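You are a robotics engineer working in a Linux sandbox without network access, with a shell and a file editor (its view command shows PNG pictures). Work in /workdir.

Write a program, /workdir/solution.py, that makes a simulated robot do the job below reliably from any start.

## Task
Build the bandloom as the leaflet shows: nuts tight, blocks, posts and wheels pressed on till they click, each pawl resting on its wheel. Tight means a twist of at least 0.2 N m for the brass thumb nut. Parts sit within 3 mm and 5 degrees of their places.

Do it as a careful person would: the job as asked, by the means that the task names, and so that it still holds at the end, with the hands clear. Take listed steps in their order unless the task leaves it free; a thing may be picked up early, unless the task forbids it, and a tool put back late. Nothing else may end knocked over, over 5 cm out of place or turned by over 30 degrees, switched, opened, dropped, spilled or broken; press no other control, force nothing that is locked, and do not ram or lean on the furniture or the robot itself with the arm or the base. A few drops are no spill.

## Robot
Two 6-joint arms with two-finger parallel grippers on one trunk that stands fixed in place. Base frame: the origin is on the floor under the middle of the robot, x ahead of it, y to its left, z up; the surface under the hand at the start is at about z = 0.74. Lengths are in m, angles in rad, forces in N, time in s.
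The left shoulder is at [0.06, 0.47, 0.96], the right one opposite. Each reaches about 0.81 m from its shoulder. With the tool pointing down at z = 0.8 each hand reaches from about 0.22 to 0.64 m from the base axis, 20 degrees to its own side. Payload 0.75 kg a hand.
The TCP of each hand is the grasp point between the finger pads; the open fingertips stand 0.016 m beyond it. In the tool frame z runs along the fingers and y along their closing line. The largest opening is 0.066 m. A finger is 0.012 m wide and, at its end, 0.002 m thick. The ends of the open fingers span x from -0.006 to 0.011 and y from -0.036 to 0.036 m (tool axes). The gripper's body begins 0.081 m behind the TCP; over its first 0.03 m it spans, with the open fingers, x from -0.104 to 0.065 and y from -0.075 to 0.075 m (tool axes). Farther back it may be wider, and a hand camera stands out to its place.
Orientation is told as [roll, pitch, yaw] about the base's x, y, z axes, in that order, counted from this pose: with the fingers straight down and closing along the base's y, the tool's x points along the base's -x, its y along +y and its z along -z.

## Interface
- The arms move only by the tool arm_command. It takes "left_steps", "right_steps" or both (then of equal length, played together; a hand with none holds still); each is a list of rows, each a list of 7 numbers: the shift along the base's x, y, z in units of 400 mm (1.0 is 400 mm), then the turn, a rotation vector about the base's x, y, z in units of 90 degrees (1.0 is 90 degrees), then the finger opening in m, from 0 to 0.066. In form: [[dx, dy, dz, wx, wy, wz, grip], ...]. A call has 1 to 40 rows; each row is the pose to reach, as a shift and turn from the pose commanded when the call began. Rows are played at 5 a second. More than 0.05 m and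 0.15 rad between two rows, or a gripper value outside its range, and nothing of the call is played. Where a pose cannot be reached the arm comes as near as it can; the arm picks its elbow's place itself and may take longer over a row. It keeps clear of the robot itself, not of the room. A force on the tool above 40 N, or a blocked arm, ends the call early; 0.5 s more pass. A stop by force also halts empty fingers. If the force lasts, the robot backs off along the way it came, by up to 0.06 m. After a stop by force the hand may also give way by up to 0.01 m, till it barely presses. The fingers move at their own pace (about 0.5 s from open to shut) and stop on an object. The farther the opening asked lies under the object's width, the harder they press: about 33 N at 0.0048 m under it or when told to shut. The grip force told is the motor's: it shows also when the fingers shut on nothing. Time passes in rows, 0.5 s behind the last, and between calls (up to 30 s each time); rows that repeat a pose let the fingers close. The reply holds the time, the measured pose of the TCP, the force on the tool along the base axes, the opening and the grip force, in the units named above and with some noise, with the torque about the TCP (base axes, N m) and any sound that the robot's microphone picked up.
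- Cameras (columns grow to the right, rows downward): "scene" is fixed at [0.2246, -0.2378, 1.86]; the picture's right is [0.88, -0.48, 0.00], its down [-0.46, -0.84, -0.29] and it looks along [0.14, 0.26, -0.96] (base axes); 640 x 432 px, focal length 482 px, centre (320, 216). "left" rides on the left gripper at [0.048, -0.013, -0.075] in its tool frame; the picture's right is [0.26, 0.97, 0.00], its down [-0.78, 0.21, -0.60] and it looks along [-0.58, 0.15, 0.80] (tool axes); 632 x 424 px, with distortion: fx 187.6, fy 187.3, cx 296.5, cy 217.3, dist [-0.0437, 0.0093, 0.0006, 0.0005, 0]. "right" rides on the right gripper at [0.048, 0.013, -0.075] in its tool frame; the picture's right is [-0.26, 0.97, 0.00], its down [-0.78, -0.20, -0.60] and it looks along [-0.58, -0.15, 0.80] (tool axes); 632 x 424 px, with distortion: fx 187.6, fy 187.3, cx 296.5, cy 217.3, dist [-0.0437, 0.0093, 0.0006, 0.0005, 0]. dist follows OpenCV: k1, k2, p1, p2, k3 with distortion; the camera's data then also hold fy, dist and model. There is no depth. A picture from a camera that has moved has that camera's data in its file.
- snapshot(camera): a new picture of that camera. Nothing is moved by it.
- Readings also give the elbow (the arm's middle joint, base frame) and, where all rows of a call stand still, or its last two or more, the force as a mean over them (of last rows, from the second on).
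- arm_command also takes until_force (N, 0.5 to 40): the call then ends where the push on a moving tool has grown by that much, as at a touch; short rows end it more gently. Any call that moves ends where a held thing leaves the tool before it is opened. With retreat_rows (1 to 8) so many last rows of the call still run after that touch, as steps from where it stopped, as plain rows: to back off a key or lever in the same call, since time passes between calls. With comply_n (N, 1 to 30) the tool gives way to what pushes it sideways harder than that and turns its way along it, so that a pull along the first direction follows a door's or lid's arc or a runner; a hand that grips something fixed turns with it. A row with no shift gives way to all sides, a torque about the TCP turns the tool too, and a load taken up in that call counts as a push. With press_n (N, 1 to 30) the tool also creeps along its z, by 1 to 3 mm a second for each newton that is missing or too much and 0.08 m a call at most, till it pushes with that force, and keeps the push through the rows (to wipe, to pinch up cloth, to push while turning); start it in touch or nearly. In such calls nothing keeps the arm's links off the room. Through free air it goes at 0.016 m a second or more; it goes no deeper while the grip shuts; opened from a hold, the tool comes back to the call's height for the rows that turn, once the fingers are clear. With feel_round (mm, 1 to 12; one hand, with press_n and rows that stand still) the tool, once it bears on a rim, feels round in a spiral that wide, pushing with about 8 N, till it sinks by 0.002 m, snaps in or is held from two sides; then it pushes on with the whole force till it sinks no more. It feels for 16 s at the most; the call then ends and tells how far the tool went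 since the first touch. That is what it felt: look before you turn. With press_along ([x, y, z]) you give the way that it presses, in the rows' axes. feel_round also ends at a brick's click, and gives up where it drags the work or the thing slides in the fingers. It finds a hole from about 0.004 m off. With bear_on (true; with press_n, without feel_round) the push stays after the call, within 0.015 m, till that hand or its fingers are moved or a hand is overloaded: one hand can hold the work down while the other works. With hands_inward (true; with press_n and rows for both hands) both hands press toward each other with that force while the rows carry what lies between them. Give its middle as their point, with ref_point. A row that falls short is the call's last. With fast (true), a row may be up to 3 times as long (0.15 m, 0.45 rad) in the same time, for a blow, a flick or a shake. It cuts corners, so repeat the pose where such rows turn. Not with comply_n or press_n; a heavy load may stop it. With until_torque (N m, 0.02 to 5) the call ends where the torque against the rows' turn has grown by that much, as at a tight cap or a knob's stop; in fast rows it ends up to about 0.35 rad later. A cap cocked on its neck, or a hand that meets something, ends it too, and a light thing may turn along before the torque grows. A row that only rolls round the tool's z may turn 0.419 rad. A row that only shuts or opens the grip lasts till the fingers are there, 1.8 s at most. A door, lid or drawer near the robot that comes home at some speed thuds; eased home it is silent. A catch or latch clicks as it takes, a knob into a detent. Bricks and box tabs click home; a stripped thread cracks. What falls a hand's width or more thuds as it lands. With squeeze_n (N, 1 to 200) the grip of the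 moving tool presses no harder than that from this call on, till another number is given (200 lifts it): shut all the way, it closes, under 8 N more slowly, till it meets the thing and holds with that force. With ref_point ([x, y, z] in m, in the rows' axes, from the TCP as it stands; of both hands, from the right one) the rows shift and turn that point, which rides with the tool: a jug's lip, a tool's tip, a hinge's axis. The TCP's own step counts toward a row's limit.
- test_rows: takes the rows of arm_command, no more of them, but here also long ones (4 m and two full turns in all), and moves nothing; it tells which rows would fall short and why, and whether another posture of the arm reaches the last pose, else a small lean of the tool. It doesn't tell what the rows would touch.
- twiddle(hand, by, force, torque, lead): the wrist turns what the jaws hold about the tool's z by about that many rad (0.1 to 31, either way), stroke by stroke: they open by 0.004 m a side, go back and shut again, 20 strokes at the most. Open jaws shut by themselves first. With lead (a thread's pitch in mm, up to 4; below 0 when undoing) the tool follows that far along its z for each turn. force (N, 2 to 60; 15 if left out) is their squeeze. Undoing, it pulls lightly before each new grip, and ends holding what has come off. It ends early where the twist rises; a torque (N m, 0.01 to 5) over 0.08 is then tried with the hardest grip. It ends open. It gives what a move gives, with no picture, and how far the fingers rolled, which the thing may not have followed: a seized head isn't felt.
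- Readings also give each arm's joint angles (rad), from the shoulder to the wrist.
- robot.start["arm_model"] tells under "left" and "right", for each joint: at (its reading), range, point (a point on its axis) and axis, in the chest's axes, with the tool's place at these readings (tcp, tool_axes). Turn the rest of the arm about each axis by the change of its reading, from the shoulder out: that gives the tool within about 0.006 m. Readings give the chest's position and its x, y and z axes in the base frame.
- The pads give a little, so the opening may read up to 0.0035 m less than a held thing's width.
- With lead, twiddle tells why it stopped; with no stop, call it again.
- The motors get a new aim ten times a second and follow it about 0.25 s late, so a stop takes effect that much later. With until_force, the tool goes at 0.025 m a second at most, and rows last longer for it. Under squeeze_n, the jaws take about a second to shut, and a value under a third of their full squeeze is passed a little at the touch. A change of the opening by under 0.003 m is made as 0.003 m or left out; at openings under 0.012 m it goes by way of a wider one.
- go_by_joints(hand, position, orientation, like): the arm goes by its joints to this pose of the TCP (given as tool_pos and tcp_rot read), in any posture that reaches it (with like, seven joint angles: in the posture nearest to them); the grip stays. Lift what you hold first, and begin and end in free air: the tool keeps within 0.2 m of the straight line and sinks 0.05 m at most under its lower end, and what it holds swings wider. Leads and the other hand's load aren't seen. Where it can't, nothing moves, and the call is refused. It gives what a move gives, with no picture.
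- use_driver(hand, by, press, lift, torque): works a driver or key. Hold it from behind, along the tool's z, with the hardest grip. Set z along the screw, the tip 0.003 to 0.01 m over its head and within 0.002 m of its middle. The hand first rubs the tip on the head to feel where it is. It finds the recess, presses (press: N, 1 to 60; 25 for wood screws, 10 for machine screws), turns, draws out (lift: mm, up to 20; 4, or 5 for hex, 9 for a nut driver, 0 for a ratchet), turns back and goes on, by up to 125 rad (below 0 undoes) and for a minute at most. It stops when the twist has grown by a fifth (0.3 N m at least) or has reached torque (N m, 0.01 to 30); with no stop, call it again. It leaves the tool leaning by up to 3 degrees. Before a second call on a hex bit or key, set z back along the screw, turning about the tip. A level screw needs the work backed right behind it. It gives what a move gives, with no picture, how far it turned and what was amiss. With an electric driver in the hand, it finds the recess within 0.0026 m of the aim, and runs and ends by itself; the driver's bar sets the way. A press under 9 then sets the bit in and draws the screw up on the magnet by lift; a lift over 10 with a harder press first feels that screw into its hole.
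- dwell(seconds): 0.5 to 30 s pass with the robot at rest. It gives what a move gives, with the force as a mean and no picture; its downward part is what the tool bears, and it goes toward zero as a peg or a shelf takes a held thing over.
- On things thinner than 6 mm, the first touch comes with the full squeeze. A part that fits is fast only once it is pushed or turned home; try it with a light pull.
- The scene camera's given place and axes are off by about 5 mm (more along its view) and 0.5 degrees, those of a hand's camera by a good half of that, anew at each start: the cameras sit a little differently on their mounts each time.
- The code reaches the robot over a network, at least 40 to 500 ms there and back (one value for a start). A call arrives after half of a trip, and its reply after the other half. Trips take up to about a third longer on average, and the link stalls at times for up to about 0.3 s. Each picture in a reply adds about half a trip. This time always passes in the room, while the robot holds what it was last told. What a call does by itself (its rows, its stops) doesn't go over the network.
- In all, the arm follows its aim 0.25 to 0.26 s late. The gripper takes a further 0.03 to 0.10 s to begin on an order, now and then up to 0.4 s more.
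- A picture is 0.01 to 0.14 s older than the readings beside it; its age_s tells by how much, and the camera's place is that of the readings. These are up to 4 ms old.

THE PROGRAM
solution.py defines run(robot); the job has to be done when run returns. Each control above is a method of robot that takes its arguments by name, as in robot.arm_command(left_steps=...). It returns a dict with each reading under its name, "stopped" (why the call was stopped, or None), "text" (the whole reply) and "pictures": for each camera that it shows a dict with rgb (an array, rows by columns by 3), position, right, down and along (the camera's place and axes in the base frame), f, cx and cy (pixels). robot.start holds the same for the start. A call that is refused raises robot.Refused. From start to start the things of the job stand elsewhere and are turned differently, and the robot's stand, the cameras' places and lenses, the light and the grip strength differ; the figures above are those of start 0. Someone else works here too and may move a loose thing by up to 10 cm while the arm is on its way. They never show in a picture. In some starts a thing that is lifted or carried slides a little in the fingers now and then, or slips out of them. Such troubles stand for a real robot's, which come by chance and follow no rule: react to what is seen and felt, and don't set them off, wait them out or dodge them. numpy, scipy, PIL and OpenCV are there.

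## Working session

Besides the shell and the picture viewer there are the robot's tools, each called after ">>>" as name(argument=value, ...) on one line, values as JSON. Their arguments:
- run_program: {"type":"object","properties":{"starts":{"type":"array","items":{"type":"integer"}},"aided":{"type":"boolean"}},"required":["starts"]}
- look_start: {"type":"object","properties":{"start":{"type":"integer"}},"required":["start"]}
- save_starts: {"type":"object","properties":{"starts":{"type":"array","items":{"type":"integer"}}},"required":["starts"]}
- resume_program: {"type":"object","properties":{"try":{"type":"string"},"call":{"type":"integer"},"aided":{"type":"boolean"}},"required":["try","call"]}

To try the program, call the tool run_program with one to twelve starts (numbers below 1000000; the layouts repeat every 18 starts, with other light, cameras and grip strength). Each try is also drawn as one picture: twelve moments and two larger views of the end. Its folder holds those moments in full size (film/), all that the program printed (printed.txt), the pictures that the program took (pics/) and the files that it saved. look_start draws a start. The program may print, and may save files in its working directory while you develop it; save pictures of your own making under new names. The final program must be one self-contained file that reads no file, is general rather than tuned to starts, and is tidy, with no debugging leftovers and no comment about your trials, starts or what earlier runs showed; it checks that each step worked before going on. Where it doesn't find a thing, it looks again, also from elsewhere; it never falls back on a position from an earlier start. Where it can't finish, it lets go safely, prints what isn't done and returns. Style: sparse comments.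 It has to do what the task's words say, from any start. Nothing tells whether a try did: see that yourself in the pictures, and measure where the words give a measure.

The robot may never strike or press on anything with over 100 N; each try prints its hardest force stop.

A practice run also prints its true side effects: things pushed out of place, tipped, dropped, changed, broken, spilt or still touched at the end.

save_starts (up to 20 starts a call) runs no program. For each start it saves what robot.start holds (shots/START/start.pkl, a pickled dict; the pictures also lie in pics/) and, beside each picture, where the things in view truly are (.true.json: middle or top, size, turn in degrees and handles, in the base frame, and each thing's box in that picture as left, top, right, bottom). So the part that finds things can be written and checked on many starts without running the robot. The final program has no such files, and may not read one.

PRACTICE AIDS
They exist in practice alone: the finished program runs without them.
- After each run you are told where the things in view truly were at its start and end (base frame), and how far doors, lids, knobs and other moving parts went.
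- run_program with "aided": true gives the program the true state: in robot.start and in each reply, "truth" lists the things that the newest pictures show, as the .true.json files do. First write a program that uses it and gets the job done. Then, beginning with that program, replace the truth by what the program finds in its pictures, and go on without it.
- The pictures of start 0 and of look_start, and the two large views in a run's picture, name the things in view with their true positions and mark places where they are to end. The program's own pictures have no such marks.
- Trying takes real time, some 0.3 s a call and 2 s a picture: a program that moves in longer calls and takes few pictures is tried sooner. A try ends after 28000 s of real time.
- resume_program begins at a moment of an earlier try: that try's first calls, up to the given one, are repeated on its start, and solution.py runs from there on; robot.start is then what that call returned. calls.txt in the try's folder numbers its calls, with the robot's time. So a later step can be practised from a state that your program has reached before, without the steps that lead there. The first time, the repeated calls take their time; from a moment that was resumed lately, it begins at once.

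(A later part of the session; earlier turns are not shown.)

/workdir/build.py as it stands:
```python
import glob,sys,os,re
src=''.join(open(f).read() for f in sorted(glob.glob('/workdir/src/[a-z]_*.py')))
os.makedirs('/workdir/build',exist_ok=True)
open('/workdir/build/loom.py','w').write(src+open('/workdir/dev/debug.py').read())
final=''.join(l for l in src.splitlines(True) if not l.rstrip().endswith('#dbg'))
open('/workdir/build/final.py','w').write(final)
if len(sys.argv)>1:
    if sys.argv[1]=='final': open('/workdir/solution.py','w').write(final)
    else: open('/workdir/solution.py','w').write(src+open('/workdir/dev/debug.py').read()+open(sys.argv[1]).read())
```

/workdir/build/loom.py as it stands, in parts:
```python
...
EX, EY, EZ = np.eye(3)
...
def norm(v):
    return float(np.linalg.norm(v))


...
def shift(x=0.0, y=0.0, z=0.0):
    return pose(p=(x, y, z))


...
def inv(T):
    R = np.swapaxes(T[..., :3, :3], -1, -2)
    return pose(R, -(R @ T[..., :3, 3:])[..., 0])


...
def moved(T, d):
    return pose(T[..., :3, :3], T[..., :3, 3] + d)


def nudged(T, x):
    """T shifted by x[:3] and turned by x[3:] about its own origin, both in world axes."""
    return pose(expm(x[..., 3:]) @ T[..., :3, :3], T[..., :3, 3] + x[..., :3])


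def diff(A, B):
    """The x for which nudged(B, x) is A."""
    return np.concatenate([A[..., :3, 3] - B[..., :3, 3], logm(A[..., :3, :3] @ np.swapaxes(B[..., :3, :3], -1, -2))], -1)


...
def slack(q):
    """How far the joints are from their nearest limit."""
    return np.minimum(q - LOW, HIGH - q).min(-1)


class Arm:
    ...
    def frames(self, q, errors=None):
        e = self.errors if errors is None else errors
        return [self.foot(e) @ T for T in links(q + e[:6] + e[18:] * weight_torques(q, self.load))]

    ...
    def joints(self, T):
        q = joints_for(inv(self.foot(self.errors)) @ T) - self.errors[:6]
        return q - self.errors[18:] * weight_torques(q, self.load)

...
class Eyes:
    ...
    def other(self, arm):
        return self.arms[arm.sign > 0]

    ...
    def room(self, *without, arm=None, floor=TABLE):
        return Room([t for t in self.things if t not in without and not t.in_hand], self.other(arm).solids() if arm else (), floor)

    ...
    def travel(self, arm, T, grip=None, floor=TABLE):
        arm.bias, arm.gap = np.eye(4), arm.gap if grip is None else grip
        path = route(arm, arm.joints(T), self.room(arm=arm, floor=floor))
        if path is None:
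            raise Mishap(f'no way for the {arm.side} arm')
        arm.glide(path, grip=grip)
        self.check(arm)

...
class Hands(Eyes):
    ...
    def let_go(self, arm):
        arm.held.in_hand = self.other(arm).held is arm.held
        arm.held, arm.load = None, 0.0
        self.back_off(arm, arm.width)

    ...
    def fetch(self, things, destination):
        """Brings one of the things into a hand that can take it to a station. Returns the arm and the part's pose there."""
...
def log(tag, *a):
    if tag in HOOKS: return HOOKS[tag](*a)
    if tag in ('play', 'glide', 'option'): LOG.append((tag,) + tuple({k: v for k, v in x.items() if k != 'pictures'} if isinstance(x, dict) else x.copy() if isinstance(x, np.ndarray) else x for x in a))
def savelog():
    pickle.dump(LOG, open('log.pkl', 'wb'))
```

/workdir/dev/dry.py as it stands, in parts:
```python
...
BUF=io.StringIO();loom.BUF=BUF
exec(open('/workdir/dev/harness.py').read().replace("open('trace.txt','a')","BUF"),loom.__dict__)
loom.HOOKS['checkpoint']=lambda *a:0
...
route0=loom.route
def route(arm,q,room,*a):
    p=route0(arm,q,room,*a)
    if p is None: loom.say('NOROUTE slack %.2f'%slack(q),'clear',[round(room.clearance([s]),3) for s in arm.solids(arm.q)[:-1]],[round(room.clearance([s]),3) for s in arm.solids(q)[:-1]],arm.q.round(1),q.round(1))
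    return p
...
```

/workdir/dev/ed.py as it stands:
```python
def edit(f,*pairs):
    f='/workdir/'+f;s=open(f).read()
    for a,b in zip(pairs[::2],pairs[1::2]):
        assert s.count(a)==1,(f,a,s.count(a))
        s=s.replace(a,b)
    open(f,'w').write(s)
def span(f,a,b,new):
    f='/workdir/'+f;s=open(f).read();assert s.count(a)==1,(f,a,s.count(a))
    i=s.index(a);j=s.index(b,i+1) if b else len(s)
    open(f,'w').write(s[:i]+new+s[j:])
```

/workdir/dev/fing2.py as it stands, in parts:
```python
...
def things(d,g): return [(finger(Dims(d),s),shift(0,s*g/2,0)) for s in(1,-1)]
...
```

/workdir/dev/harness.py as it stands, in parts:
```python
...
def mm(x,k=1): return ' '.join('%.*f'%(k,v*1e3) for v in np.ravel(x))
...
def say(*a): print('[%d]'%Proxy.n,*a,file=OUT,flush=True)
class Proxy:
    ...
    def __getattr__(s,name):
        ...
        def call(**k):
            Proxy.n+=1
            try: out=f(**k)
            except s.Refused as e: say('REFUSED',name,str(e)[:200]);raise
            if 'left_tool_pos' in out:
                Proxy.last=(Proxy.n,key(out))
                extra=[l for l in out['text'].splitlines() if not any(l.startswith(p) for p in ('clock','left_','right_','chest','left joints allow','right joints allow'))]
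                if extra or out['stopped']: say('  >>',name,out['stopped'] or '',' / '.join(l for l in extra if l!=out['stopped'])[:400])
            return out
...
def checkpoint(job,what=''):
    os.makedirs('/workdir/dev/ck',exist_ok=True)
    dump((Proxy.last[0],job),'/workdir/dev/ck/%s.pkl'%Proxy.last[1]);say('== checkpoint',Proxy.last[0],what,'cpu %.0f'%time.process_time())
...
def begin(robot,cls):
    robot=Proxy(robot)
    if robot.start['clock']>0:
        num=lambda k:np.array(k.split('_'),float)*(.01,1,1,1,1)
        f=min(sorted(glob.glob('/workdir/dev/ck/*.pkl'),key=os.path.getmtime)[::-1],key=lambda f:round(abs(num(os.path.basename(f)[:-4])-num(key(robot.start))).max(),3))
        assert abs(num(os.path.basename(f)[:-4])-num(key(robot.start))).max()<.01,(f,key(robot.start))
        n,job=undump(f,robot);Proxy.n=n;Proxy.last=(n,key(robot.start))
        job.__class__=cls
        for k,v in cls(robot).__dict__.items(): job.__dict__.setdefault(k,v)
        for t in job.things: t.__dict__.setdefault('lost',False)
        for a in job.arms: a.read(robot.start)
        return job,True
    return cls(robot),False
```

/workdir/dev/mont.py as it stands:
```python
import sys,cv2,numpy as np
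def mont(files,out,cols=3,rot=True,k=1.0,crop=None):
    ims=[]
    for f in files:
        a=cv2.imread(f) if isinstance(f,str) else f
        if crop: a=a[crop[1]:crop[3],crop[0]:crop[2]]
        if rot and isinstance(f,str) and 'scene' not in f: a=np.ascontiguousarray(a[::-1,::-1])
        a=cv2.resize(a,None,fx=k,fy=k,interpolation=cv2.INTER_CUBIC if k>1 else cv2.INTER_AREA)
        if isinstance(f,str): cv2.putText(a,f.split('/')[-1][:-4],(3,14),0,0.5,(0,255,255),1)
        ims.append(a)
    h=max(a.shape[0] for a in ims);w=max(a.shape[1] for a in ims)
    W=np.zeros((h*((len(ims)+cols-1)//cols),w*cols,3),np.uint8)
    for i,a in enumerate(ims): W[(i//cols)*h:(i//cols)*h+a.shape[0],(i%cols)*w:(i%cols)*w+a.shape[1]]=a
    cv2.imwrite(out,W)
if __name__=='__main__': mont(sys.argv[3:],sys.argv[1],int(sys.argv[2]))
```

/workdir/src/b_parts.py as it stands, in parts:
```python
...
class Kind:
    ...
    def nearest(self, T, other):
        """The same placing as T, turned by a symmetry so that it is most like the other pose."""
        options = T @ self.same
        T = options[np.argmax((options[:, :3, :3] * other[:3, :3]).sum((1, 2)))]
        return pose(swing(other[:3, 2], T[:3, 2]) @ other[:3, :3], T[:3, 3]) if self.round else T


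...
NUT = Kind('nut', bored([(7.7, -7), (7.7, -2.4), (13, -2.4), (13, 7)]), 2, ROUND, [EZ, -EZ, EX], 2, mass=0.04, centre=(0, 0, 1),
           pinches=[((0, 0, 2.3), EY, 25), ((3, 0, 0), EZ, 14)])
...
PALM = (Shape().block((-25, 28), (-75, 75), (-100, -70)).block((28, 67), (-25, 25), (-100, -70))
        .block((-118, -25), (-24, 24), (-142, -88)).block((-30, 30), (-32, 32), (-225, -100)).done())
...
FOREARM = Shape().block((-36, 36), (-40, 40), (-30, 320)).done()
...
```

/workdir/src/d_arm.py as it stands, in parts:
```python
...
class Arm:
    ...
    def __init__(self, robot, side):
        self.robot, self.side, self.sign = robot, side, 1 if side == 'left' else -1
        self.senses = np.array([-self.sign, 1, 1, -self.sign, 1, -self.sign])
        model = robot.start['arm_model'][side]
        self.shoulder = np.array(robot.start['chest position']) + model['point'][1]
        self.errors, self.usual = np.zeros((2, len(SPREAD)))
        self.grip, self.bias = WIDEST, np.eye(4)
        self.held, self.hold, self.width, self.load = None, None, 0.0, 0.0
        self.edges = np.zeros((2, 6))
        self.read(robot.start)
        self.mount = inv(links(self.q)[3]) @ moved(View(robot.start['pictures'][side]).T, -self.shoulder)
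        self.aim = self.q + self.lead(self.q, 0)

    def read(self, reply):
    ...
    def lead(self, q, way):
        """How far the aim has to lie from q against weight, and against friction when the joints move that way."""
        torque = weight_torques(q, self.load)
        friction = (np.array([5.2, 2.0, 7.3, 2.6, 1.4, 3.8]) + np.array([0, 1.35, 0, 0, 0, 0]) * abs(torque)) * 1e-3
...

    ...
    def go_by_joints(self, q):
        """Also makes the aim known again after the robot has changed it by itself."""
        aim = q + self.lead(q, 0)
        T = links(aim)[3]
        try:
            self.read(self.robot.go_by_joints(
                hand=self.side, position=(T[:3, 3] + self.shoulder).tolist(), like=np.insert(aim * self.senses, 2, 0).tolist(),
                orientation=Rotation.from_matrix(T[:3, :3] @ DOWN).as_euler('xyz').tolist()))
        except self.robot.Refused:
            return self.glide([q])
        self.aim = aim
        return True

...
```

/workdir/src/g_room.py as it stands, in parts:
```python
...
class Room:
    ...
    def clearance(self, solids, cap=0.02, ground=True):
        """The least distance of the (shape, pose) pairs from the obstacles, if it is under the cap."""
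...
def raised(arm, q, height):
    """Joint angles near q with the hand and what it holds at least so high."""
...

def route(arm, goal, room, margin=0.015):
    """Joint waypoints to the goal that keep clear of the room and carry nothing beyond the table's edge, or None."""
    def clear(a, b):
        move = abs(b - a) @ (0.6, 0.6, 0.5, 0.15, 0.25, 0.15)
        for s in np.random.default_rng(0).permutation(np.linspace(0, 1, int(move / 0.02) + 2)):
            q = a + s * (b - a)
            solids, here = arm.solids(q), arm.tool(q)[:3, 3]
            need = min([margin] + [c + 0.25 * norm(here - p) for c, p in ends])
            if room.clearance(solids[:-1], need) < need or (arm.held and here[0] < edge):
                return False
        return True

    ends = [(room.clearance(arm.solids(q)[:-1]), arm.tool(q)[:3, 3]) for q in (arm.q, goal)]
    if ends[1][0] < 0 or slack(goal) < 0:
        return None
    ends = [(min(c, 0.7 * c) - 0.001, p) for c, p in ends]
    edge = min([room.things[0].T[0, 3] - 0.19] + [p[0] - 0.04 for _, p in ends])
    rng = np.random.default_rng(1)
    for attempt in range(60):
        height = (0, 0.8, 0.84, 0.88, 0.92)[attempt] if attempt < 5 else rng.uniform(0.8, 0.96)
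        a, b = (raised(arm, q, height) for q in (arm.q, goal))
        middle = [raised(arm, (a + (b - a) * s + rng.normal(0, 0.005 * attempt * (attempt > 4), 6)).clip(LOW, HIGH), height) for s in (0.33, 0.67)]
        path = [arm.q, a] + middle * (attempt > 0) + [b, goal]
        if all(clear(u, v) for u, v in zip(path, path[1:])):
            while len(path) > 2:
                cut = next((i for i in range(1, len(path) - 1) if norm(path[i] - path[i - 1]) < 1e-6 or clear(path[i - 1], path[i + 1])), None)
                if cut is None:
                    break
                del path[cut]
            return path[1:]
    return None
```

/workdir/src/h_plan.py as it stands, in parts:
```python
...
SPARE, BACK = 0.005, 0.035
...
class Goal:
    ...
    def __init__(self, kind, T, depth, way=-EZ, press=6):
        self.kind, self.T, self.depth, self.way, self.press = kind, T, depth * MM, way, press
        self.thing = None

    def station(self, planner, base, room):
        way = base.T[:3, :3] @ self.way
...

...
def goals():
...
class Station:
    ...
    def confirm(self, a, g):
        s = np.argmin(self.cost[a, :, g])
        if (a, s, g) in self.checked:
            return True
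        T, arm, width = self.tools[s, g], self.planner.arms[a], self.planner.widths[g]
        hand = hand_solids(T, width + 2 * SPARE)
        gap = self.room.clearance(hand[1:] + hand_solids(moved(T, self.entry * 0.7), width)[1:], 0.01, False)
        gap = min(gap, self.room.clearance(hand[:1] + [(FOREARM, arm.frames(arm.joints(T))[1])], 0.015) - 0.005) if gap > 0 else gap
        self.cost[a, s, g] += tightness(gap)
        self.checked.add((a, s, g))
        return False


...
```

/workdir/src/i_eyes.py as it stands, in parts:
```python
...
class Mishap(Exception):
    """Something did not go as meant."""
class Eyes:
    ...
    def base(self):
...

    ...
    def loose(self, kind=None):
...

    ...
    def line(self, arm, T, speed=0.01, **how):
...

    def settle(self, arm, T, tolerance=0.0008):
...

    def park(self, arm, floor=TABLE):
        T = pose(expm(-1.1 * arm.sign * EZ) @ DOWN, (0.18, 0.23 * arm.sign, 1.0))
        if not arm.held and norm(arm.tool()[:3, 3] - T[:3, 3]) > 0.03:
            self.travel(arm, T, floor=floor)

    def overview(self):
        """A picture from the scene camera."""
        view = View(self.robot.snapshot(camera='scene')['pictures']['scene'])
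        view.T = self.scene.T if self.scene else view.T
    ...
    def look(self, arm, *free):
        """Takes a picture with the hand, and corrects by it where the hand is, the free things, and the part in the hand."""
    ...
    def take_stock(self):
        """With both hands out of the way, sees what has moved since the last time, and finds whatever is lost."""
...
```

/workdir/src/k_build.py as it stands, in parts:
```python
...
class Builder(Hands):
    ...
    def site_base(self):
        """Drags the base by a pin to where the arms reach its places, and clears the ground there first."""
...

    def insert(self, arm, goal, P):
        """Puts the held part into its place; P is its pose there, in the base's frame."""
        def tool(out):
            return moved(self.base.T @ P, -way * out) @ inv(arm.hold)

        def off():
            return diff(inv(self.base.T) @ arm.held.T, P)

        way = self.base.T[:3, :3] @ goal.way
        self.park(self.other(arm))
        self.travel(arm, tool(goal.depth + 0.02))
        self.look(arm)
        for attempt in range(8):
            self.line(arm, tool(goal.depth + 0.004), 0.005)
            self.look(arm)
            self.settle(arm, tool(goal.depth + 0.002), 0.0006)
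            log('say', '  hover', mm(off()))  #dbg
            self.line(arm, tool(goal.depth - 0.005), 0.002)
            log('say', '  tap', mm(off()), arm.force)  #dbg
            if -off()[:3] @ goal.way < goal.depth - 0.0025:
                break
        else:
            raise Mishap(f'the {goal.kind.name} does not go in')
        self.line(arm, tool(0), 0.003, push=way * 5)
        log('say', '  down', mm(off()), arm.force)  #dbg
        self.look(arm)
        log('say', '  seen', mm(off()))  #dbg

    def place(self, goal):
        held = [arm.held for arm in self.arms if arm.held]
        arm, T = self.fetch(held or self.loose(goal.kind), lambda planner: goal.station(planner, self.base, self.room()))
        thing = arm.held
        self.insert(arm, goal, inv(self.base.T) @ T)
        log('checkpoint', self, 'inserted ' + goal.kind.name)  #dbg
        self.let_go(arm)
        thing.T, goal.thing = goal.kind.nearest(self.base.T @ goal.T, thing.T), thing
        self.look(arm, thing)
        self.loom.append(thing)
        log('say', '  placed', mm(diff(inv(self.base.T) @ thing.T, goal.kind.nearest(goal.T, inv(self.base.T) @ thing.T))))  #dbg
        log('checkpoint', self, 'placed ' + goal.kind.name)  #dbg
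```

```bash
cd /workdir; cat > /tmp/e.py <<'EOF'
import sys; sys.path.insert(0,'dev')
from ed import *
span('src/g_room.py','def route(',None,'''def route(arm, goal, room, margin=0.015):
    """Joint waypoints to the goal that keep clear of the room and carry nothing beyond the table's edge, or None."""
    def length(a, b):
        return abs(b - a) @ (0.6, 0.6, 0.5, 0.15, 0.25, 0.15)

    def clear(a, b):
        for s in np.random.default_rng(0).permutation(np.linspace(0, 1, int(length(a, b) / 0.02) + 2)):
            q = a + s * (b - a)
            solids, here = arm.solids(q), arm.tool(q)[:3, 3]
            need = min([margin] + [c + 0.25 * norm(here - p) for c, p in ends])
            if room.clearance(solids[:-1], need) < need or (arm.held and here[0] < edge):
                return False
        return True

    def shortened(path):
        for i in range(1, len(path) - 1):
            if norm(path[i] - path[i - 1]) < 1e-6 or clear(path[i - 1], path[i + 1]):
                return [path[0]] + shortened(path[1:i] + path[i + 1:]) if i > 1 else shortened([path[0]] + path[2:])
        return path

    ends = [(room.clearance(arm.solids(q)[:-1]), arm.tool(q)[:3, 3]) for q in (arm.q, goal)]
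    if ends[1][0] < 0 or slack(goal) < 0:
        return None
    ends = [(min(c, 0.7 * c) - 0.001, p) for c, p in ends]
    edge = min([room.things[0].T[0, 3] - 0.19] + [p[0] - 0.04 for _, p in ends])
    for height in (0, 0.8, 0.84, 0.88, 0.92):
        a, b = (raised(arm, q, height) for q in (arm.q, goal))
        path = [arm.q, a] + [raised(arm, a + (b - a) * s, height) for s in (0.33, 0.67) if height] + [b, goal]
        if all(map(clear, path, path[1:])):
            return shortened(path)[1:]
    rng, trees = np.random.default_rng(1), ([[arm.q]], [[goal]])
    for attempt in range(1200):
        own, far = trees[attempt % 2], trees[1 - attempt % 2]
        path = own[int(len(own) * rng.random() ** 0.5)]
        T = arm.tool(path[-1])
        step = rng.normal(0, (0.03, 0.03, 0.02, 0.1, 0.1, 0.1)) + np.r_[rng.exponential(0.025) * EZ - rng.exponential(0.025) * T[:3, 2], 0, 0, 0]
        q = arm.joints(nudged(T, step * rng.random())) if rng.random() < 0.6 else path[-1] + (far[0][0] - path[-1]) * rng.exponential(0.25, 6)
        if slack(q) > 0 and length(q, path[-1]) < 0.6 and clear(path[-1], q):
            own.append(path + [q])
            link = min(far, key=lambda other: length(other[-1], q))
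            if clear(q, link[-1]):
                return shortened((own[-1] + link[::-1])[::1 - 2 * (attempt % 2)])[1:]
    return None
''')
edit('src/g_room.py','''        for i in range(1, len(path) - 1):
            if norm(path[i] - path[i - 1]) < 1e-6 or clear(path[i - 1], path[i + 1]):
                return [path[0]] + shortened(path[1:i] + path[i + 1:]) if i > 1 else shortened([path[0]] + path[2:])
        return path
''','''        if len(path) < 3:
            return path
        i = next((i for i in range(len(path) - 1, 1, -1) if clear(path[0], path[i])), 1)
        return path[:1] + shortened(path[i:])
''')
edit('src/h_plan.py','''        gap = min(gap, self.room.clearance(hand[:1] + [(FOREARM, arm.frames(arm.joints(T))[1])], 0.015) - 0.005) if gap > 0 else gap
''','''        bulk = [(PALM, T), (PALM, moved(T, self.entry * 1.4)), (PALM, T @ shift(z=-BACK)), (FOREARM, arm.frames(arm.joints(T))[1])]
        gap = min(gap, self.room.clearance(bulk, 0.015) - 0.005) if gap > 0 else gap
''')
edit('src/k_build.py','self.travel(arm, tool(goal.depth + 0.02))','self.travel(arm, tool(goal.depth + 0.014))')
EOF
python /tmp/e.py; python build.py; cd dev; python dry.py 0; grep -c . /tmp/dry0.txt; grep -E "plan|NOROUTE|FAIL|site" /tmp/dry0.txt | cut -c1-150 | awk '!s[$2$3$4$5$6$7]++' | head -70
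```

```text
0 55s 425 4696 195 base [0.449 0.109] -97 str 3.8 site 5 closes 37 oor 0 ['no way for the left arm [0.56 0.28 0.83][ 0. -0.  1.]']
245
[0] site 7.040322573667974 0 -61 21 -80 30 0 stretch 97.55110499038499 3.778787931194399 ['nut', 'block', 'wheel']
[0] plan nut 0.1 ['L25']
[0] plan nut 0.0 ['L25']
[0] site 6.340322573667974 0 -61 21 -80 30 0 stretch 97.55110499038499 3.778787931194399 ['block', 'wheel']
[0] plan block 0.3 ['R27']
[0] plan block 0.1 ['R27']
[0] site 5.640322573667974 0 -61 21 -80 30 0 stretch 97.55110499038499 3.778787931194399 ['wheel']
[0] plan wheel 0.1 ['L31']
[0] plan wheel 0.0 ['L31']
[0] site 4.940322573667975 0 -61 21 -80 30 0 stretch 97.55110499038499 3.778787931194399 []
[0] site 3.8901748752736283 -70 -76 8 0 0 0 stretch 3.7882505179207255 3.7882505179207255 []
[0] plan plain side 0.2 ['L13']
[0] plan eared side 0.0 ['L13']
[0] plan nut 0.5 ['L25']
[0] plan nut 0.3 ['L25']
[0] plan nut 5.8 ['L25', 'R14', 'L25']
[0] plan nut 5.6 ['L25', 'R14', 'L25']
[0] plan nut 2.8 ['R14', 'L25']
[0] plan brace 3.8 ['R11', 'L11']
[0] plan brace 2.4 ['R11', 'L11']
[0] plan brace 0.0 ['L11']
[0] plan brace 3.2 ['R11', 'L11']
[0] plan brace 2.5 ['R11', 'L11']
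[0] plan brace 0.1 ['L11']
[0] plan beam 2.4 ['R28', 'L28']
[0] plan beam 2.3 ['R28', 'L28']
[0] plan beam 0.0 ['L28']
[0] plan beam 0.1 ['R28']
[0] plan block 3.1 ['R12', 'L13']
[0] plan block 2.7 ['R12', 'L13']
[0] plan block 0.1 ['L13']
[0] plan block 4.3 ['R12', 'L13']
[0] plan block 3.7 ['R12', 'L13']
[0] plan block 1.2 ['L13']
[0] plan block 3.8 ['R12', 'L13']
[0] plan block 2.5 ['R12', 'L13']
[0] plan block 0.2 ['L13']
[0] plan block 3.9 ['R27', 'L13']
[0] plan block 2.9 ['R27', 'L13']
[0] plan wheel 2.3 ['L31']
[0] plan wheel 0.4 ['L31']
[0] plan wheel 4.2 ['L31', 'R31']
[0] plan wheel 4.1 ['L31', 'R31']
[0] plan wheel 1.6 ['R31']
[0] plan pawl 3.6 ['R17', 'L8']
[0] plan pawl 2.9 ['R17', 'L8']
[0] plan pawl 0.5 ['L8']
[0] plan pawl 3.1 ['R17', 'L8']
[0] plan pawl 0.3 ['L8']
[0] plan post 4.4 ['R25', 'L16']
[0] plan post 3.6 ['R25', 'L16']
[0] plan post 0.2 ['L16']
[0] plan post 6.0 ['R27', 'L16']
[0] plan post 2.3 ['R27', 'L16']
[0] plan post 0.0 ['L16']
[0] plan bobbin 1.1 ['R32']
[0] plan bobbin 0.8 ['R32']
[0] plan heddle 0.2 ['L7']
[0] plan heddle 0.0 ['L7']
[0] NOROUTE slack 0.53 clear [0.013, 0.02, 0.02, 0.02, 0.02] [0.013, 0.02, 0.02, 0.02, 0.02] [-0.4  0.7  1.1  0.   1.3 -0.4] [-0.8  0.6  1.2  0.   1.4
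[0] FAIL no way for the left arm
```

```bash
cd /workdir; cat > /tmp/e.py <<'EOF'
import sys; sys.path.insert(0,'dev')
from ed import *
edit('src/g_room.py','def route(arm, goal, room, margin=0.015):','def route(arm, goal, room):',
'    for height in (0, 0.8, 0.84, 0.88, 0.92):','    for margin, height in itertools.product((0.015, 0.01), (0, 0.8, 0.84, 0.88, 0.92)):')
EOF
python /tmp/e.py; python build.py; cd dev; cat par.sh; (python dry.py 0 1 2 3 4 5 6 7 8 > /tmp/d1.txt 2>&1 &  python dry.py 9 10 11 12 13 14 15 16 17 > /tmp/d2.txt 2>&1; wait); cat /tmp/d1.txt /tmp/d2.txt | cut -c1-400
```

```text
#!/bin/bash
# usage: par.sh script [starts...]
s=$1; shift; a=(${@:-$(seq 0 17)}); n=${#a[@]}; h=$(((n+1)/2))
export OMP_NUM_THREADS=1 OPENBLAS_NUM_THREADS=1
cd /workdir/dev; python $s ${a[@]:0:h} > /tmp/o1 2>&1 & 
if [ $h -lt $n ]; then python $s ${a[@]:h} > /tmp/o2 2>&1; else : > /tmp/o2; fi; wait; cat /tmp/o1 /tmp/o2
0 53s 432 4751 199 base [0.449 0.109] -97 str 3.8 site 5 closes 37 oor 0 []
1 34s 408 4560 190 base [0.481 0.207] -89 str 1.1 site 5 closes 34 oor 0 []
2 56s 450 5016 207 base [0.497 0.172] -97 str 4.1 site 6 closes 39 oor 0 []
3 31s 387 4210 180 base [0.473 0.214] -95 str 0.3 site 3 closes 32 oor 0 []
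4 42s 424 4871 196 base [0.445 0.171] -97 str 0.4 site 5 closes 36 oor 0 []
5 42s 416 4614 193 base [0.426 0.094] -90 str 2.6 site 5 closes 35 oor 0 []
6 32s 406 4317 188 base [0.453 0.211] -92 str 0.0 site 4 closes 34 oor 0 []
7 33s 388 4319 179 base [0.484 0.201] -109 str 0.5 site 3 closes 33 oor 0 ['no way for the left arm [0.37 0.03 0.76][-0.  0.  1.]']
8 24s 386 4368 180 base [0.482 0.211] -95 str 0.7 site 3 closes 32 oor 0 []
9 58s 412 4565 191 base [0.482 0.197] -6 str 2.8 site 4 closes 35 oor 0 []
10 40s 430 4855 197 base [0.481 0.215] -95 str 0.5 site 4 closes 37 oor 0 []
11 45s 406 4533 188 base [0.435 0.107] -92 str 3.1 site 6 closes 34 oor 0 ['no way for the right arm [ 0.32 -0.2   0.76][-0.  0.  1.]']
12 36s 378 4299 174 base [0.476 0.194] -110 str 0.4 site 2 closes 32 oor 0 ['no way to move the block [ 0.58 -0.23  0.75][0. 1. 0.]']
13 40s 372 4163 174 base [0.497 0.215] -95 str 1.4 site 3 closes 31 oor 0 ['no way for the left arm [ 0.37 -0.11  0.87][0.  0.6 0.8]']
14 44s 408 4551 190 base [0.434 0.107] -92 str 3.0 site 5 closes 34 oor 0 []
15 33s 392 4385 181 base [0.467 0.222] -97 str 0.0 site 4 closes 33 oor 0 ['no way to move the block [ 0.42 -0.03  0.76][-0.  1.  0.]']
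16 35s 387 4508 180 base [0.46  0.221] -97 str 0.0 site 5 closes 33 oor 0 ['list index out of range', 'no way for the left arm [ 0.37 -0.07  0.87][-0.4  0.   0.9]']
17 36s 404 4541 185 base [0.484 0.229] -173 str 0.6 site 2 closes 37 oor 0 ['no way for the left arm [ 0.37 -0.07  0.87][-0.6 -0.4 -0.7]', 'no way to move the post [ 0.68 -0.23  0.75][-0.3  0.9 -0. ]']
```

```bash
cd /workdir; grep -h -B1 "FAIL" /tmp/dry{7,11,13,16,17}.txt | cut -c1-220; sed -n 1,400p runs/022*/trace.txt | grep -E "hover|tap|down|seen|placed|>>" | tail -30 | cut -c1-200; ls runs | tail -8
```

```text
[0] NOROUTE slack 0.42 clear [0.02, 0.02, 0.02, 0.02] [-0.005, 0.02, 0.02, 0.02] [-1.1 -0.3  2.1  0.   1.4  0. ] [-1.5  0.7  1.7  1.3  1.1 -2.2]
[0] FAIL no way for the left arm
--
[0] NOROUTE slack 0.41 clear [0.02, 0.02, 0.02, 0.02] [-0.0, 0.02, 0.009, 0.02] [ 1.1 -0.3  2.1 -0.   1.4  0. ] [ 1.4  0.7  1.7 -0.8  1.5  2.6]
[0] FAIL no way for the right arm
--
[0] NOROUTE slack 0.43 clear [0.02, 0.02, 0.02, 0.02] [0.02, 0.004, 0.004, 0.02] [-1.1 -0.3  2.1 -0.1  1.4 -0. ] [-0.9  0.7  1.1 -0.5  0.8  2.4]
[0] FAIL no way for the left arm
--
[0]   placed 0.0 0.0 -0.0 -0.0 0.0 -0.0
[0] FAIL list index out of range
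--
[0] NOROUTE slack 0.34 clear [0.02, 0.02, 0.02, 0.02] [0.01, 0.003, 0.003, 0.02] [-1.1 -0.3  2.1 -0.   1.4 -0.1] [-0.8  0.8  1.  -0.7  1.1 -1.8]
[0] FAIL no way for the left arm
--
[0] NOROUTE slack 0.12 clear [0.02, 0.02, 0.02, 0.02, 0.02] [-0.008, 0.011, -0.003, -0.007, 0.02] [-0.9  0.7  1.4 -0.8  0.6  1.3] [-0.2  0.5  1.8  0.5  0.4  0.9]
[0] FAIL no way for the left arm
--
[0] plan post 12.0 []
[0] FAIL no way to move the post
[63]   seen 0.0 0.0 0.0 0.0 0.0 0.0 fit 0.00
[79]   seen 0.0 0.0 0.0 0.0 0.0 0.0 fit 0.00
[96]   seen 1.5 -0.5 0.4 19.4 -33.3 -11.1 fit 0.74
[229]   seen 0.0 0.0 0.0 0.0 0.0 0.0 fit 0.00
[243]   hover 0.0 0.1 21.1 -4.1 1.7 1.6
[244]   tap 0.7 1.0 20.5 3.5 -3.8 0.4 [-4.2  2.1  1.1]
[249]   hover -1.2 -0.7 21.9 -1.3 6.1 -0.4
[250]   tap -1.4 -1.3 14.9 -3.3 3.9 0.9 [-4.9  5.3 -2.2]
[251]   down -1.3 -0.8 1.5 -3.8 1.5 -2.6 [ 0.5 -1.4 -1.3]
[252]   seen -1.9 -2.0 1.2 -3.6 3.7 -1.9
[255]   placed 0.0 0.0 0.0 -0.0 0.0 -0.0
[255] == checkpoint 254 placed plain side cpu 35
[257]   seen 0.0 0.0 0.0 0.0 0.0 0.0 fit 0.00
[268]   hover 0.1 -0.1 23.1 1.8 0.4 -0.1
[269]   tap -0.2 -0.3 15.7 -3.2 0.2 1.6 [ 0.1  0.7 -2.9]
[270]   down 0.5 -2.4 5.9 -2.6 0.6 3.5 [-8.1  8.2 11.7]
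[271]   seen -0.5 -1.9 6.0 -1.2 0.3 4.0
[274]   placed -0.0 0.0 0.0 0.0 0.0 0.0
[274] == checkpoint 273 placed eared side cpu 37
017_start17
018_start0
019_start0
020_start0
021_start0
022_start0
023_start0
024_start0
```

```bash
cd /workdir; cat src/f_find.py | sed -n 1,300p
```

```text
# ---------------------------------------------------------------- finding parts

CELL, LAYER = 0.003, 0.007


def level_at(things, xy):
    """The height of the table, the mat or the base at these places."""
    xy = np.asarray(xy)[..., :2]
    z = np.full(xy.shape[:-1], TABLE)
    for t in things:
        if t.kind in (SHEET, PLATE, BASE):
            p = (xy - t.T[:2, 3]) @ t.T[:2, :2]
            z = np.where(((p > t.shape.lo[:2]) & (p < t.shape.hi[:2])).all(-1), np.maximum(t.T[2, 3], z), z)
    return z


def overlap(a, b):
    """How deep two things reach into one another."""
    if norm(apply(a.T, a.shape.middle) - apply(b.T, b.shape.middle)) > a.shape.radius + b.shape.radius:
        return -1.0
    a, b = sorted((a, b), key=lambda t: t.shape.radius)
    P = np.r_[a.shape.skin(0.004), [h.mean(0) for h in a.shape.hulls]]
    return -b.shape.distance(apply(inv(b.T) @ a.T, P)).min()


def best_views(views, thing, things, count):
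    """The views that show the thing largest and clearest, with weights."""
    P = thing.shape.skin(thing.shape.radius / 2)
    P = apply(thing.T, P[::len(P) // 12 + 1] * 0.7 + thing.kind.centre * 0.3)
    rays = [P - v.T[:3, 3] for v in views]
    worth = np.array([np.minimum(v.f[0] / np.linalg.norm(ray, axis=1), 1300) * (unit(ray) @ v.T[:3, 2] > 0.4) * (0.5 - unit(ray)[:, 2]) * v.open_to(P)
                      for v, ray in zip(views, rays)])
    order = np.argsort(-worth.mean(1))[:2 * count]
    worth = np.array([worth[i] * views[i].open_to(P, in_front(views[i], thing, things)) for i in order])
    worth = worth.mean(1) * (worth > 0).mean(1)
    keep = [i for i in np.argsort(-worth)[:count] if worth[i] > 0]
    return [views[order[i]] for i in keep], worth[keep] / (worth[keep].sum() + 1e-9)


@functools.cache
def attitudes(kind, leaning, spacing):
    """Poses in which the kind lies on the level 0 with its centre over the origin: firmly, or in any way."""
    ups = list(kind.ups if leaning else kind.ups[:max(kind.stands, 1)])
    for tilt in (0.33, 0.66) if leaning else ():
        for up, a in itertools.product(kind.ups, np.arange(0, 2 * PI, 0.35 / tilt)):
            u = swing(EZ, up) @ expm([tilt * np.cos(a), tilt * np.sin(a), 0]) @ EZ
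            if (kind.same[:, :3, :3] @ u @ np.transpose(ups)).max() < np.cos(0.25):
                ups.append(u)
    poses = []
    for u in ups:
        span = 2 * PI / np.sum(kind.same[:, :3, :3] @ u @ u > 0.9999)
        yaws = np.linspace(0, span, int(span * kind.shape.radius / spacing) + 1 if span > 1 else 1, endpoint=False)
        poses.append(kind.resting(u, yaws, np.zeros((len(yaws), 2)), 0.0))
    return np.concatenate(poses)


def rate(thing, views, things):
    """Notes how well the pictures bear out the thing's edges, from 0 to 1."""
    total, count = 0.0, 0.0
    for v in views:
        e = Edges(v, thing.shape, thing.T, in_front(v, thing, things), not thing.in_hand)
        if len(e) > 2:
            good = e.match(*e.place(thing.T)[1:3], 1.3)[2]
            total, count = total + good @ (1 + e.outline) / 2, count + np.sum(1 + e.outline) / 2
    thing.fit = total / (count + 8)
    return thing.fit


def refine(thing, views, things, sigmas=(3, 2.5, 2, 2, 1.5, 1.2)):
    adjust([(v, thing) for v in views], [[thing]], spread((0.004, min(0.2, 0.008 / thing.shape.radius))), sigmas, things)
    rate(thing, views, things)
    return thing


def alike(kind, A, B, tolerance):
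    return abs(apply(kind.nearest(A, B), kind.shape.corners) - apply(B, kind.shape.corners)).max() < tolerance


def seek(kind, poses, shifts, views, things, tries=4):
    """The best fitting thing among these poses, all near one place, and shifts of them."""
    views, weights = best_views(views, Thing(kind, poses[0]), things, 5)
    if not views:
        return None
    scores = sum(w * edge_scores(v, kind.shape, poses, shifts, 2, 40 + int(250 * kind.shape.radius)) for v, w in zip(views, weights))
    tried, found = [], []
    for i in np.argsort(-scores.max(1))[:40]:
        T = moved(poses[i], shifts[np.argmax(scores[i])])
        if len(found) < tries and not any(alike(kind, T, U, 0.006) for U in tried):
            found.append(refine(Thing(kind, T), views, things))
            tried += [T, found[-1].T]
    return max(found, key=lambda t: t.fit)


def box_of(reach, step, heights=(0,)):
    across = np.arange(-reach, reach + step / 2, step)
    return grid(across, across, heights)


def rested(kind, T, things):
    """The pose near T in which the thing lies lowest on the table, the mat and the base."""
    centre, P = apply(T, kind.centre), apply(T, kind.shape.skin(kind.shape.radius / 8))
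    P = P[P[:, 2] < P[:, 2].min() + 0.02]
    A = np.c_[np.ones(len(P)), (P - centre)[:, 1], (centre - P)[:, 0]]
    rise, a, b = linprog((1, 0, 0), -A, P[:, 2] - level_at(things, P), bounds=[(None, None)] + [(-0.3, 0.3)] * 2).x
    return nudged(pose(p=centre), np.array([0, 0, rise, a, b, 0])) @ pose(p=-centre) @ T


def grey_of(view, things):
    """The mat's tones in this view, or as its camera last saw them."""
    mat, eye = things[0], view.arm or view
    P = apply(mat.T, grid(np.arange(-8, 9), np.arange(-21, 22), [0]) * 0.02)
    P = P[view.open_to(P, [t.solid for t in things[1:]]) & (unit(P - view.T[:3, 3]) @ view.T[:3, 2] > 0.4)]
    if len(P) > 20:
        eye.grey = np.median(tones(sample(view.rgb, view.project(P))), 0)
    return getattr(eye, 'grey', np.array([0, 0, 4.7]))


def colours(tone):
    """Two maps from tones that are relative to the mat's: red less yellow, and black."""
    warmth, green, light = np.moveaxis(tone, -1, 0)
    rose = green - 0.36 * warmth
    red = np.minimum(rose / 0.09 + 2.8 * (warmth - 0.45).clip(0), (warmth + 0.5 * light - 0.17) / 0.28)
    yellow = np.minimum(-rose / 0.09 - 0.35, (warmth - 0.33) / 0.22)
    return np.dstack([red.clip(0, 1) - yellow.clip(0, 1), (-light - warmth.clip(0)).clip(-1, 1)])


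class Relief:
    """What the views agree on at each height over a part of the table: level edges (two layers), redness and darkness."""

    def __init__(self, views, things, lo, hi, top=0.09):
        self.lo, self.things = np.array(lo), things
        self.size = X, Y = (np.ceil((hi - self.lo) / (4 * CELL)) * 4).astype(int)
        ground = np.float32(grid(np.arange(X), np.arange(Y), [0]) * CELL + np.r_[lo, 0]).reshape(X, Y, 3)
        level = np.float32(level_at(things, ground))
        ground = cv2.resize(ground, (Y // 4, X // 4), interpolation=cv2.INTER_AREA)
        sums = np.zeros((int(top / LAYER) + 1, 5, X, Y), np.float32)
        for v in views:
            picture = cv2.GaussianBlur(v.rgb.astype(np.float32), (0, 0), 0.8)
            hues, picture = colours(tones(picture) - grey_of(v, things)), np.sqrt(picture + 12) * 16
            for k, layer in enumerate(sums):
                ground[..., 2] = MAT + k * LAYER
                ray, (uv, flow) = ground - v.T[:3, 3], v.flow(ground.astype(float))
                far = np.linalg.norm(ray, axis=-1)
                w = v.open_to(ground.reshape(-1, 3)).reshape(far.shape) * (ray @ v.T[:3, 2] > 0.4 * far)
                w = w * np.minimum(v.f[0] / far, 900) * (ray[..., 2] / far) ** 2
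                uv, flow, w = (cv2.resize(np.float32(x), (Y, X)) for x in (uv, flow[..., 2, :], w))
                uv += flow * (level - np.float32(MAT))[..., None]
                seen, hue = (cv2.remap(np.float32(x), uv, None, cv2.INTER_LINEAR) for x in (picture, hues))
                gx, gy = cv2.Sobel(seen, -1, 0, 1, scale=1 / 8), cv2.Sobel(seen, -1, 1, 0, scale=1 / 8)
                a, b, c = (cv2.transform(x, np.full((1, 3), 1 / 3)) for x in (gx * gx, gy * gy, gx * gy))
                s = w * strength(0.6 * np.sqrt(a + b)) / (a + b + 1e-6)
                layer += [(b - a) * s, -2 * c * s, w * hue[..., 0], w * hue[..., 1], w]
        self.maps = sums[:, :4] / (sums[:, 4:] + 100)
        for layer in self.maps:
            layer[:2] = [cv2.GaussianBlur(x, (0, 0), 0.6) - cv2.blur(x, (13, 13)) for x in layer[:2]]
        for t in things:
            self.erase(t)

    def cells(self, P):
        return np.round(np.c_[P[:, :2] - self.lo, P[:, 2] - level_at(self.things, P)] / (CELL, CELL, LAYER)).astype(int)

    def erase(self, thing):
        """Takes a known thing's edges and colour out of the maps."""
        c = (self.cells(apply(thing.T, thing.shape.P))[:, None] + grid(*[(-1, 0, 1)] * 3)).reshape(-1, 3)
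        x, y, z = c[((c >= 0) & (c < np.r_[self.size, len(self.maps)])).all(1)].T
        self.maps[z, :2, x, y] *= 0.2
        if thing.kind in KINDS + [LEAFLET]:
            mask = np.zeros(self.size, np.uint8)
            for hull in thing.shape.hulls:
                cv2.fillConvexPoly(mask, cv2.convexHull(np.int32(self.cells(apply(thing.T, hull))[:, 1::-1])), 1)
            self.maps[:max(z, default=0) + 2, 0 if thing.kind is LEAFLET else 2:] *= 1 - cv2.dilate(mask, np.ones((3, 3)))

    def taps(self, kind, T, tint=1):
        """Where the maps should show the kind at the pose T: rows of x, y, height, map and weight."""
        s, (colour, weight, _) = kind.shape, LOOKS[kind]
        P, t = apply(T, s.P), s.T @ T[:3, :3].T
        total = np.cumsum(s.length * s.exposed * (abs(t[:, 2]) < 0.4) * np.where(np.maximum(s.N1 @ T[2, :3], s.N2 @ T[2, :3]) > 0.3, 1, 0.3))
        n = 24 + int(300 * s.radius)
        i = np.searchsorted(total, (np.arange(n) + 0.5) / n * total[-1])
        rows = [np.c_[P[i], np.full(n, k), w / n] for k, w in enumerate((t[i, 0] ** 2 - t[i, 1] ** 2, 2 * t[i, 0] * t[i, 1]))]
        Q = apply(T, s.skin(min(0.004, s.radius / 6)))
        Q = Q[np.argsort(-Q[:, 2])]
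        spot, first = np.unique(np.round(Q[:, :2] / CELL), axis=0, return_index=True)
        around = (spot[:, None] + 2 * np.array([(1, 0), (-1, 0), (0, 1), (0, -1)])).reshape(-1, 2)
        around = around[~np.isin(around @ (1000, 1), spot @ (1000, 1))]
        for R, w in ((Q[first] * (1, 1, 0.8), tint * weight), (np.c_[around * CELL, np.full(len(around), 0.005)], -0.5 * tint * weight)):
            R = R[np.linspace(0, len(R) - 1, n).astype(int)]
            rows.append(np.c_[R, np.full(n, colour), np.full(n, w / n)])
        return np.concatenate(rows)

    def support(self, thing):
        """How well the maps bear the thing out."""
        origin = thing.centre * (1, 1, 0) + level_at(self.things, thing.centre) * EZ
        rows = self.taps(thing.kind, moved(thing.T, -origin))
        x, y, z = np.round((rows[:, :3] + np.r_[origin[:2] - self.lo, 0]) / (CELL, CELL, LAYER)).astype(int).clip(0, np.r_[self.size, len(self.maps)] - 1).T
        return self.maps[z, rows[:, 3].astype(int), x, y] @ rows[:, 4]

    def places(self, kind, count, tint=1):
        """The poses of firm rest at which the maps show the kind best."""
        poses, (X, Y), n = attitudes(kind, False, 0.007), self.size, int(1.3 * kind.shape.radius / CELL) + 4
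        maps = np.pad(self.maps, ((0, 0), (0, 0), (n, n), (n, n)))
        best, which = np.full((X, Y), -1, np.float32), np.zeros((X, Y), int)
        for k, T in enumerate(poses):
            score, rows = np.zeros((X, Y), np.float32), self.taps(kind, T, tint)
            for (x, y, z, m), w in zip(np.round(rows[:, :4] / (CELL, CELL, LAYER, 1)).astype(int), rows[:, 4]):
                score = cv2.scaleAdd(maps[min(z, len(maps) - 1), m, n + x:n + x + X, n + y:n + y + Y], w, score)
            which[score > best], best = k, np.maximum(best, score)
        for _ in range(count):
            i, j = best_of(best)
            xy = self.lo + CELL * np.array([i, j])
            yield moved(poses[which[i, j]], np.r_[xy, level_at(self.things, xy)]), best[i, j]
            best[max(i - 4, 0):i + 5, max(j - 4, 0):j + 5] = -1


def variants(kind, T, things, leaning):
    """Poses and shifts to try for a thing that lies about at T."""
    centre = apply(T, kind.centre)
    if kind.shape.radius < 0.06:
        poses = moved(attitudes(kind, leaning, 0.005), centre * (1, 1, 0) + level_at(things, centre) * EZ)
        return poses, box_of(0.007, 0.0035, (-0.006, 0, 0.005, 0.01) if leaning else (-0.005, 0, 0.005))
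    middle = pose(p=apply(T, kind.shape.middle))
    turns = turn(EZ, grid((0, PI) if len(kind.same) == 1 else (0,), (0, -0.025, 0.025)).sum(1))
    poses = [rested(kind, U, things) for U in middle @ turns @ inv(middle) @ T]
    rolls = expm(np.multiply.outer((0, -0.07, 0.07) + (-0.15, 0.15) * leaning, T[:3, 0]))
    poses = np.concatenate([pose(rolls @ U[:3, :3], U[:3, 3]) for U in poses])
    return poses, grid(np.arange(-3, 4) * 0.004, np.arange(-4, 5) * 0.003, (-0.004, 0, 0.004)) @ turn(EZ, heading(T[:3, 0]))[:3, :3].T


def strain(thing, things):
    """How far the thing floats, or reaches into others."""
    P = apply(thing.T, thing.shape.skin(max(0.004, thing.shape.radius / 12)))
    return abs(max([(level_at(things, P) - P[:, 2]).max()] + [overlap(thing, t) for t in things if t is not thing and t.kind is not SHEET]))


def find(kinds, views, things, lo, hi, doubt=0.3):
    """Adds to the things those of these kinds that they lack, as far as the views show them between two corners."""
    def lacking(kind):
        return kind.count - sum(t.kind is kind for t in things)

    def judge(thing):
        clash = max(overlap(thing, t) for t in things if t.kind in KINDS) > 0.0035
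        thing.merit = thing.fit + relief.support(thing) - 30 * max(strain(thing, things) - 0.0025, 0) - clash - LOOKS[thing.kind][2]
        log('option', thing.kind.name, thing.T, thing.fit, relief.support(thing), thing.merit)  #dbg
        return thing

    def accept(least):
        while options and max(t.merit for t in options) > least:
            thing = max(options, key=lambda t: t.merit)
            options.remove(thing)
            if lacking(thing.kind) > 0 and judge(thing).merit > least:
                things.append(thing)
                relief.erase(thing)

    relief, tried = Relief(views, things, lo, hi), set()
    options = [seek(kind, things[0].T[None] @ T, box_of(0.003, 0.003), views, things, 1) for kind in kinds for T in HOLDERS.get(kind, ())
               if lacking(kind) > 0 and ((lo < (things[0].T @ T)[:2, 3]) & (hi > (things[0].T @ T)[:2, 3])).all()]
    options = [judge(t) for t in options if t]
    accept(0)
    for leaning, extra, tint, least in ((False, 2, 1, 0.1), (True, 2, 1, 0), (True, 5, 1, -0.1), (True, 5, 0.15, -0.3))[:2 + 2 * (doubt > 0)]:
        for group in ((HEDDLE, BEAM, BRACE, PLAIN, EARED), (WHEEL, NUT, BOBBIN), (POST, BLOCK, PAWL)):
            for kind in (k for k in group if k in kinds and lacking(k) > 0):
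                for T, _ in relief.places(kind, lacking(kind) + extra * (1 + kind.round), tint):
                    key = (kind, leaning) + tuple(T.round(4).ravel())
                    thing = key not in tried and seek(kind, *variants(kind, T, things, leaning), views, things, 2 + leaning)
                    tried.add(key)
                    options += [judge(thing)] if thing else []
            accept(max(least, -doubt))
```

```bash
cd /workdir; grep -h ">>" runs/*/trace.txt | sed 's/^\[[0-9]*\]//' | cut -c1-330 | sed 's/[0-9]\+/N/g' | sort | uniq -c | sort -rn | head; cat dev/debug.py dev/v.py dev/ed.py
```

```text
     34    >> arm_command  right joints allow a turn about the tool's z of: [N.N, -N.N]
     25    >> arm_command  left joints allow a turn about the tool's z of: [N.N, -N.N]
      1    >> arm_command stopped in row N (left hand): the held thing left the tool; the commanded pose is now the measured one stopped in row N (left hand): the held thing left the tool; the commanded pose is now the measured one
      1    >> arm_command stopped in row N (left hand): the held thing left the tool; the commanded pose is now the measured one 


import pickle, time, os, sys
np.set_printoptions(precision=4, suppress=True, linewidth=200)
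LOG, HOOKS = [], {}
def log(tag, *a):
    if tag in HOOKS: return HOOKS[tag](*a)
    if tag in ('play', 'glide', 'option'): LOG.append((tag,) + tuple({k: v for k, v in x.items() if k != 'pictures'} if isinstance(x, dict) else x.copy() if isinstance(x, np.ndarray) else x for x in a))
def savelog():
    pickle.dump(LOG, open('log.pkl', 'wb'))
import sys,cv2,glob
from mont import mont
d=sorted(glob.glob('/workdir/runs/%03d_*'%int(sys.argv[1].split(':')[0])))
d=d[0] if ':' not in sys.argv[1] else [x for x in d if x.endswith('start'+sys.argv[1].split(':')[1])][0]
ims=[cv2.imread('%s/look%04d.jpg'%(d,int(n))) for n in sys.argv[2:]]
mont(ims,'/tmp/a.png',3 if len(ims)!=4 else 2)
def edit(f,*pairs):
    f='/workdir/'+f;s=open(f).read()
    for a,b in zip(pairs[::2],pairs[1::2]):
        assert s.count(a)==1,(f,a,s.count(a))
        s=s.replace(a,b)
    open(f,'w').write(s)
def span(f,a,b,new):
    f='/workdir/'+f;s=open(f).read();assert s.count(a)==1,(f,a,s.count(a))
    i=s.index(a);j=s.index(b,i+1) if b else len(s)
    open(f,'w').write(s[:i]+new+s[j:])
```

```bash
cd /workdir; cat > /tmp/e.py <<'EOF'
import sys; sys.path.insert(0,'dev')
from ed import *
edit('src/d_arm.py','''                self.aim = self.q + self.lead(self.q, 0)
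                return False''','''                self.aim, self.adrift = self.q, True
                return False''',
'''        self.edges = np.zeros((2, 6))
''','''        self.edges, self.adrift = np.zeros((2, 6)), False
''',
'''        self.aim = aim
        return True''','''        self.aim, self.adrift = aim, False
        return True''')
edit('src/i_eyes.py','''            self.travel(arm, T, floor=floor)

''','''            self.travel(arm, T, floor=floor)
        if not arm.held and arm.adrift:
            arm.go_by_joints(arm.joints(T))

''')
span('src/k_build.py','    def insert(',None,'''    def insert(self, arm, goal, P):
        """Puts the held part into its place; P is its pose there, in the base's frame."""
        def tool(out, aside=0.0):
            return moved(self.base.T @ P, aside - way * out) @ inv(arm.hold)

        def off():
            return diff(inv(self.base.T) @ arm.held.T, P)

        def left():
            return -off()[:3] @ goal.way

        way = self.base.T[:3, :3] @ goal.way
        across = self.base.T[:3, :3] @ np.array([EX, np.cross(goal.way, EX)]).T
        self.park(self.other(arm))
        self.travel(arm, tool(goal.depth + 0.014))
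        self.look(arm)
        out = goal.depth
        for attempt in range(12):
            aside = across @ (np.cos(2.4 * attempt), np.sin(2.4 * attempt)) * 0.0005 * np.sqrt(max(attempt - 1, 0))
            self.line(arm, tool(out + 0.003), 0.005)
            self.look(arm)
            self.settle(arm, tool(out + 0.002, aside), 0.0006)
            log('say', '  hover', mm(off()))  #dbg
            while True:
                out = left()
                self.line(arm, tool(max(out - 0.008, -0.004), aside), 0.002)
                log('say', '  tap', mm(off()), arm.force)  #dbg
                if left() < 0.002 or left() > out - 0.003:
                    break
            out = left()
            if out < goal.play:
                return
        self.line(arm, tool(goal.depth + 0.014))
        raise Mishap(f'the {goal.kind.name} does not go in')

    def place(self, goal):
        held = [arm.held for arm in self.arms if arm.held]
        arm, T = self.fetch(held or self.loose(goal.kind), lambda planner: goal.station(planner, self.base, self.room()))
        thing = arm.held
        self.insert(arm, goal, inv(self.base.T) @ T)
        log('checkpoint', self, 'inserted ' + goal.kind.name)  #dbg
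        self.finish(arm, goal)

    def finish(self, arm, goal):
        thing = arm.held
        self.let_go(arm)
        thing.T, goal.thing = goal.kind.nearest(self.base.T @ goal.T, thing.T), thing
        self.look(arm, thing)
        self.loom.append(thing)
        log('say', '  placed', mm(diff(inv(self.base.T) @ thing.T, goal.kind.nearest(goal.T, inv(self.base.T) @ thing.T))), thing.fit)  #dbg
        log('checkpoint', self, 'placed ' + goal.kind.name)  #dbg
''')
edit('src/h_plan.py','''        self.thing = None
''','''        self.thing, self.play = None, 0.0025 if kind is not NUT else 0.009
''')
edit('dev/harness.py',"'left joints allow','right joints allow'))]","'left joints allow','right joints allow')) and 'joints allow' not in l]",
"        for a in job.arms: a.read(robot.start)\n","""        for a in job.arms: a.read(robot.start);a.__dict__.setdefault('adrift',False)
        fresh=goals()
        for g,h in zip(sum(fresh,[]),sum(job.steps,[])): g.thing=h.thing
        job.steps=fresh
""")
EOF
python /tmp/e.py; cat > dev/x_j.py <<'EOF'
exec(open('/workdir/dev/harness.py').read())
def run(robot):
    job,resumed=begin(robot,Builder)
    try:
        job.site_base()
        for goal in job.steps[0]: job.take_stock();job.place(goal)
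        goal=job.steps[1][0];job.take_stock()
        arm,T=job.fetch(job.loose(NUT),lambda planner: goal.station(planner, job.base, job.room()))
        job.insert(arm,goal,inv(job.base.T)@T);checkpoint(job,'nut on')
    except Exception: say(traceback.format_exc()[-900:])
    savelog()
EOF
python build.py dev/x_j.py
```

```text
(no output)
```

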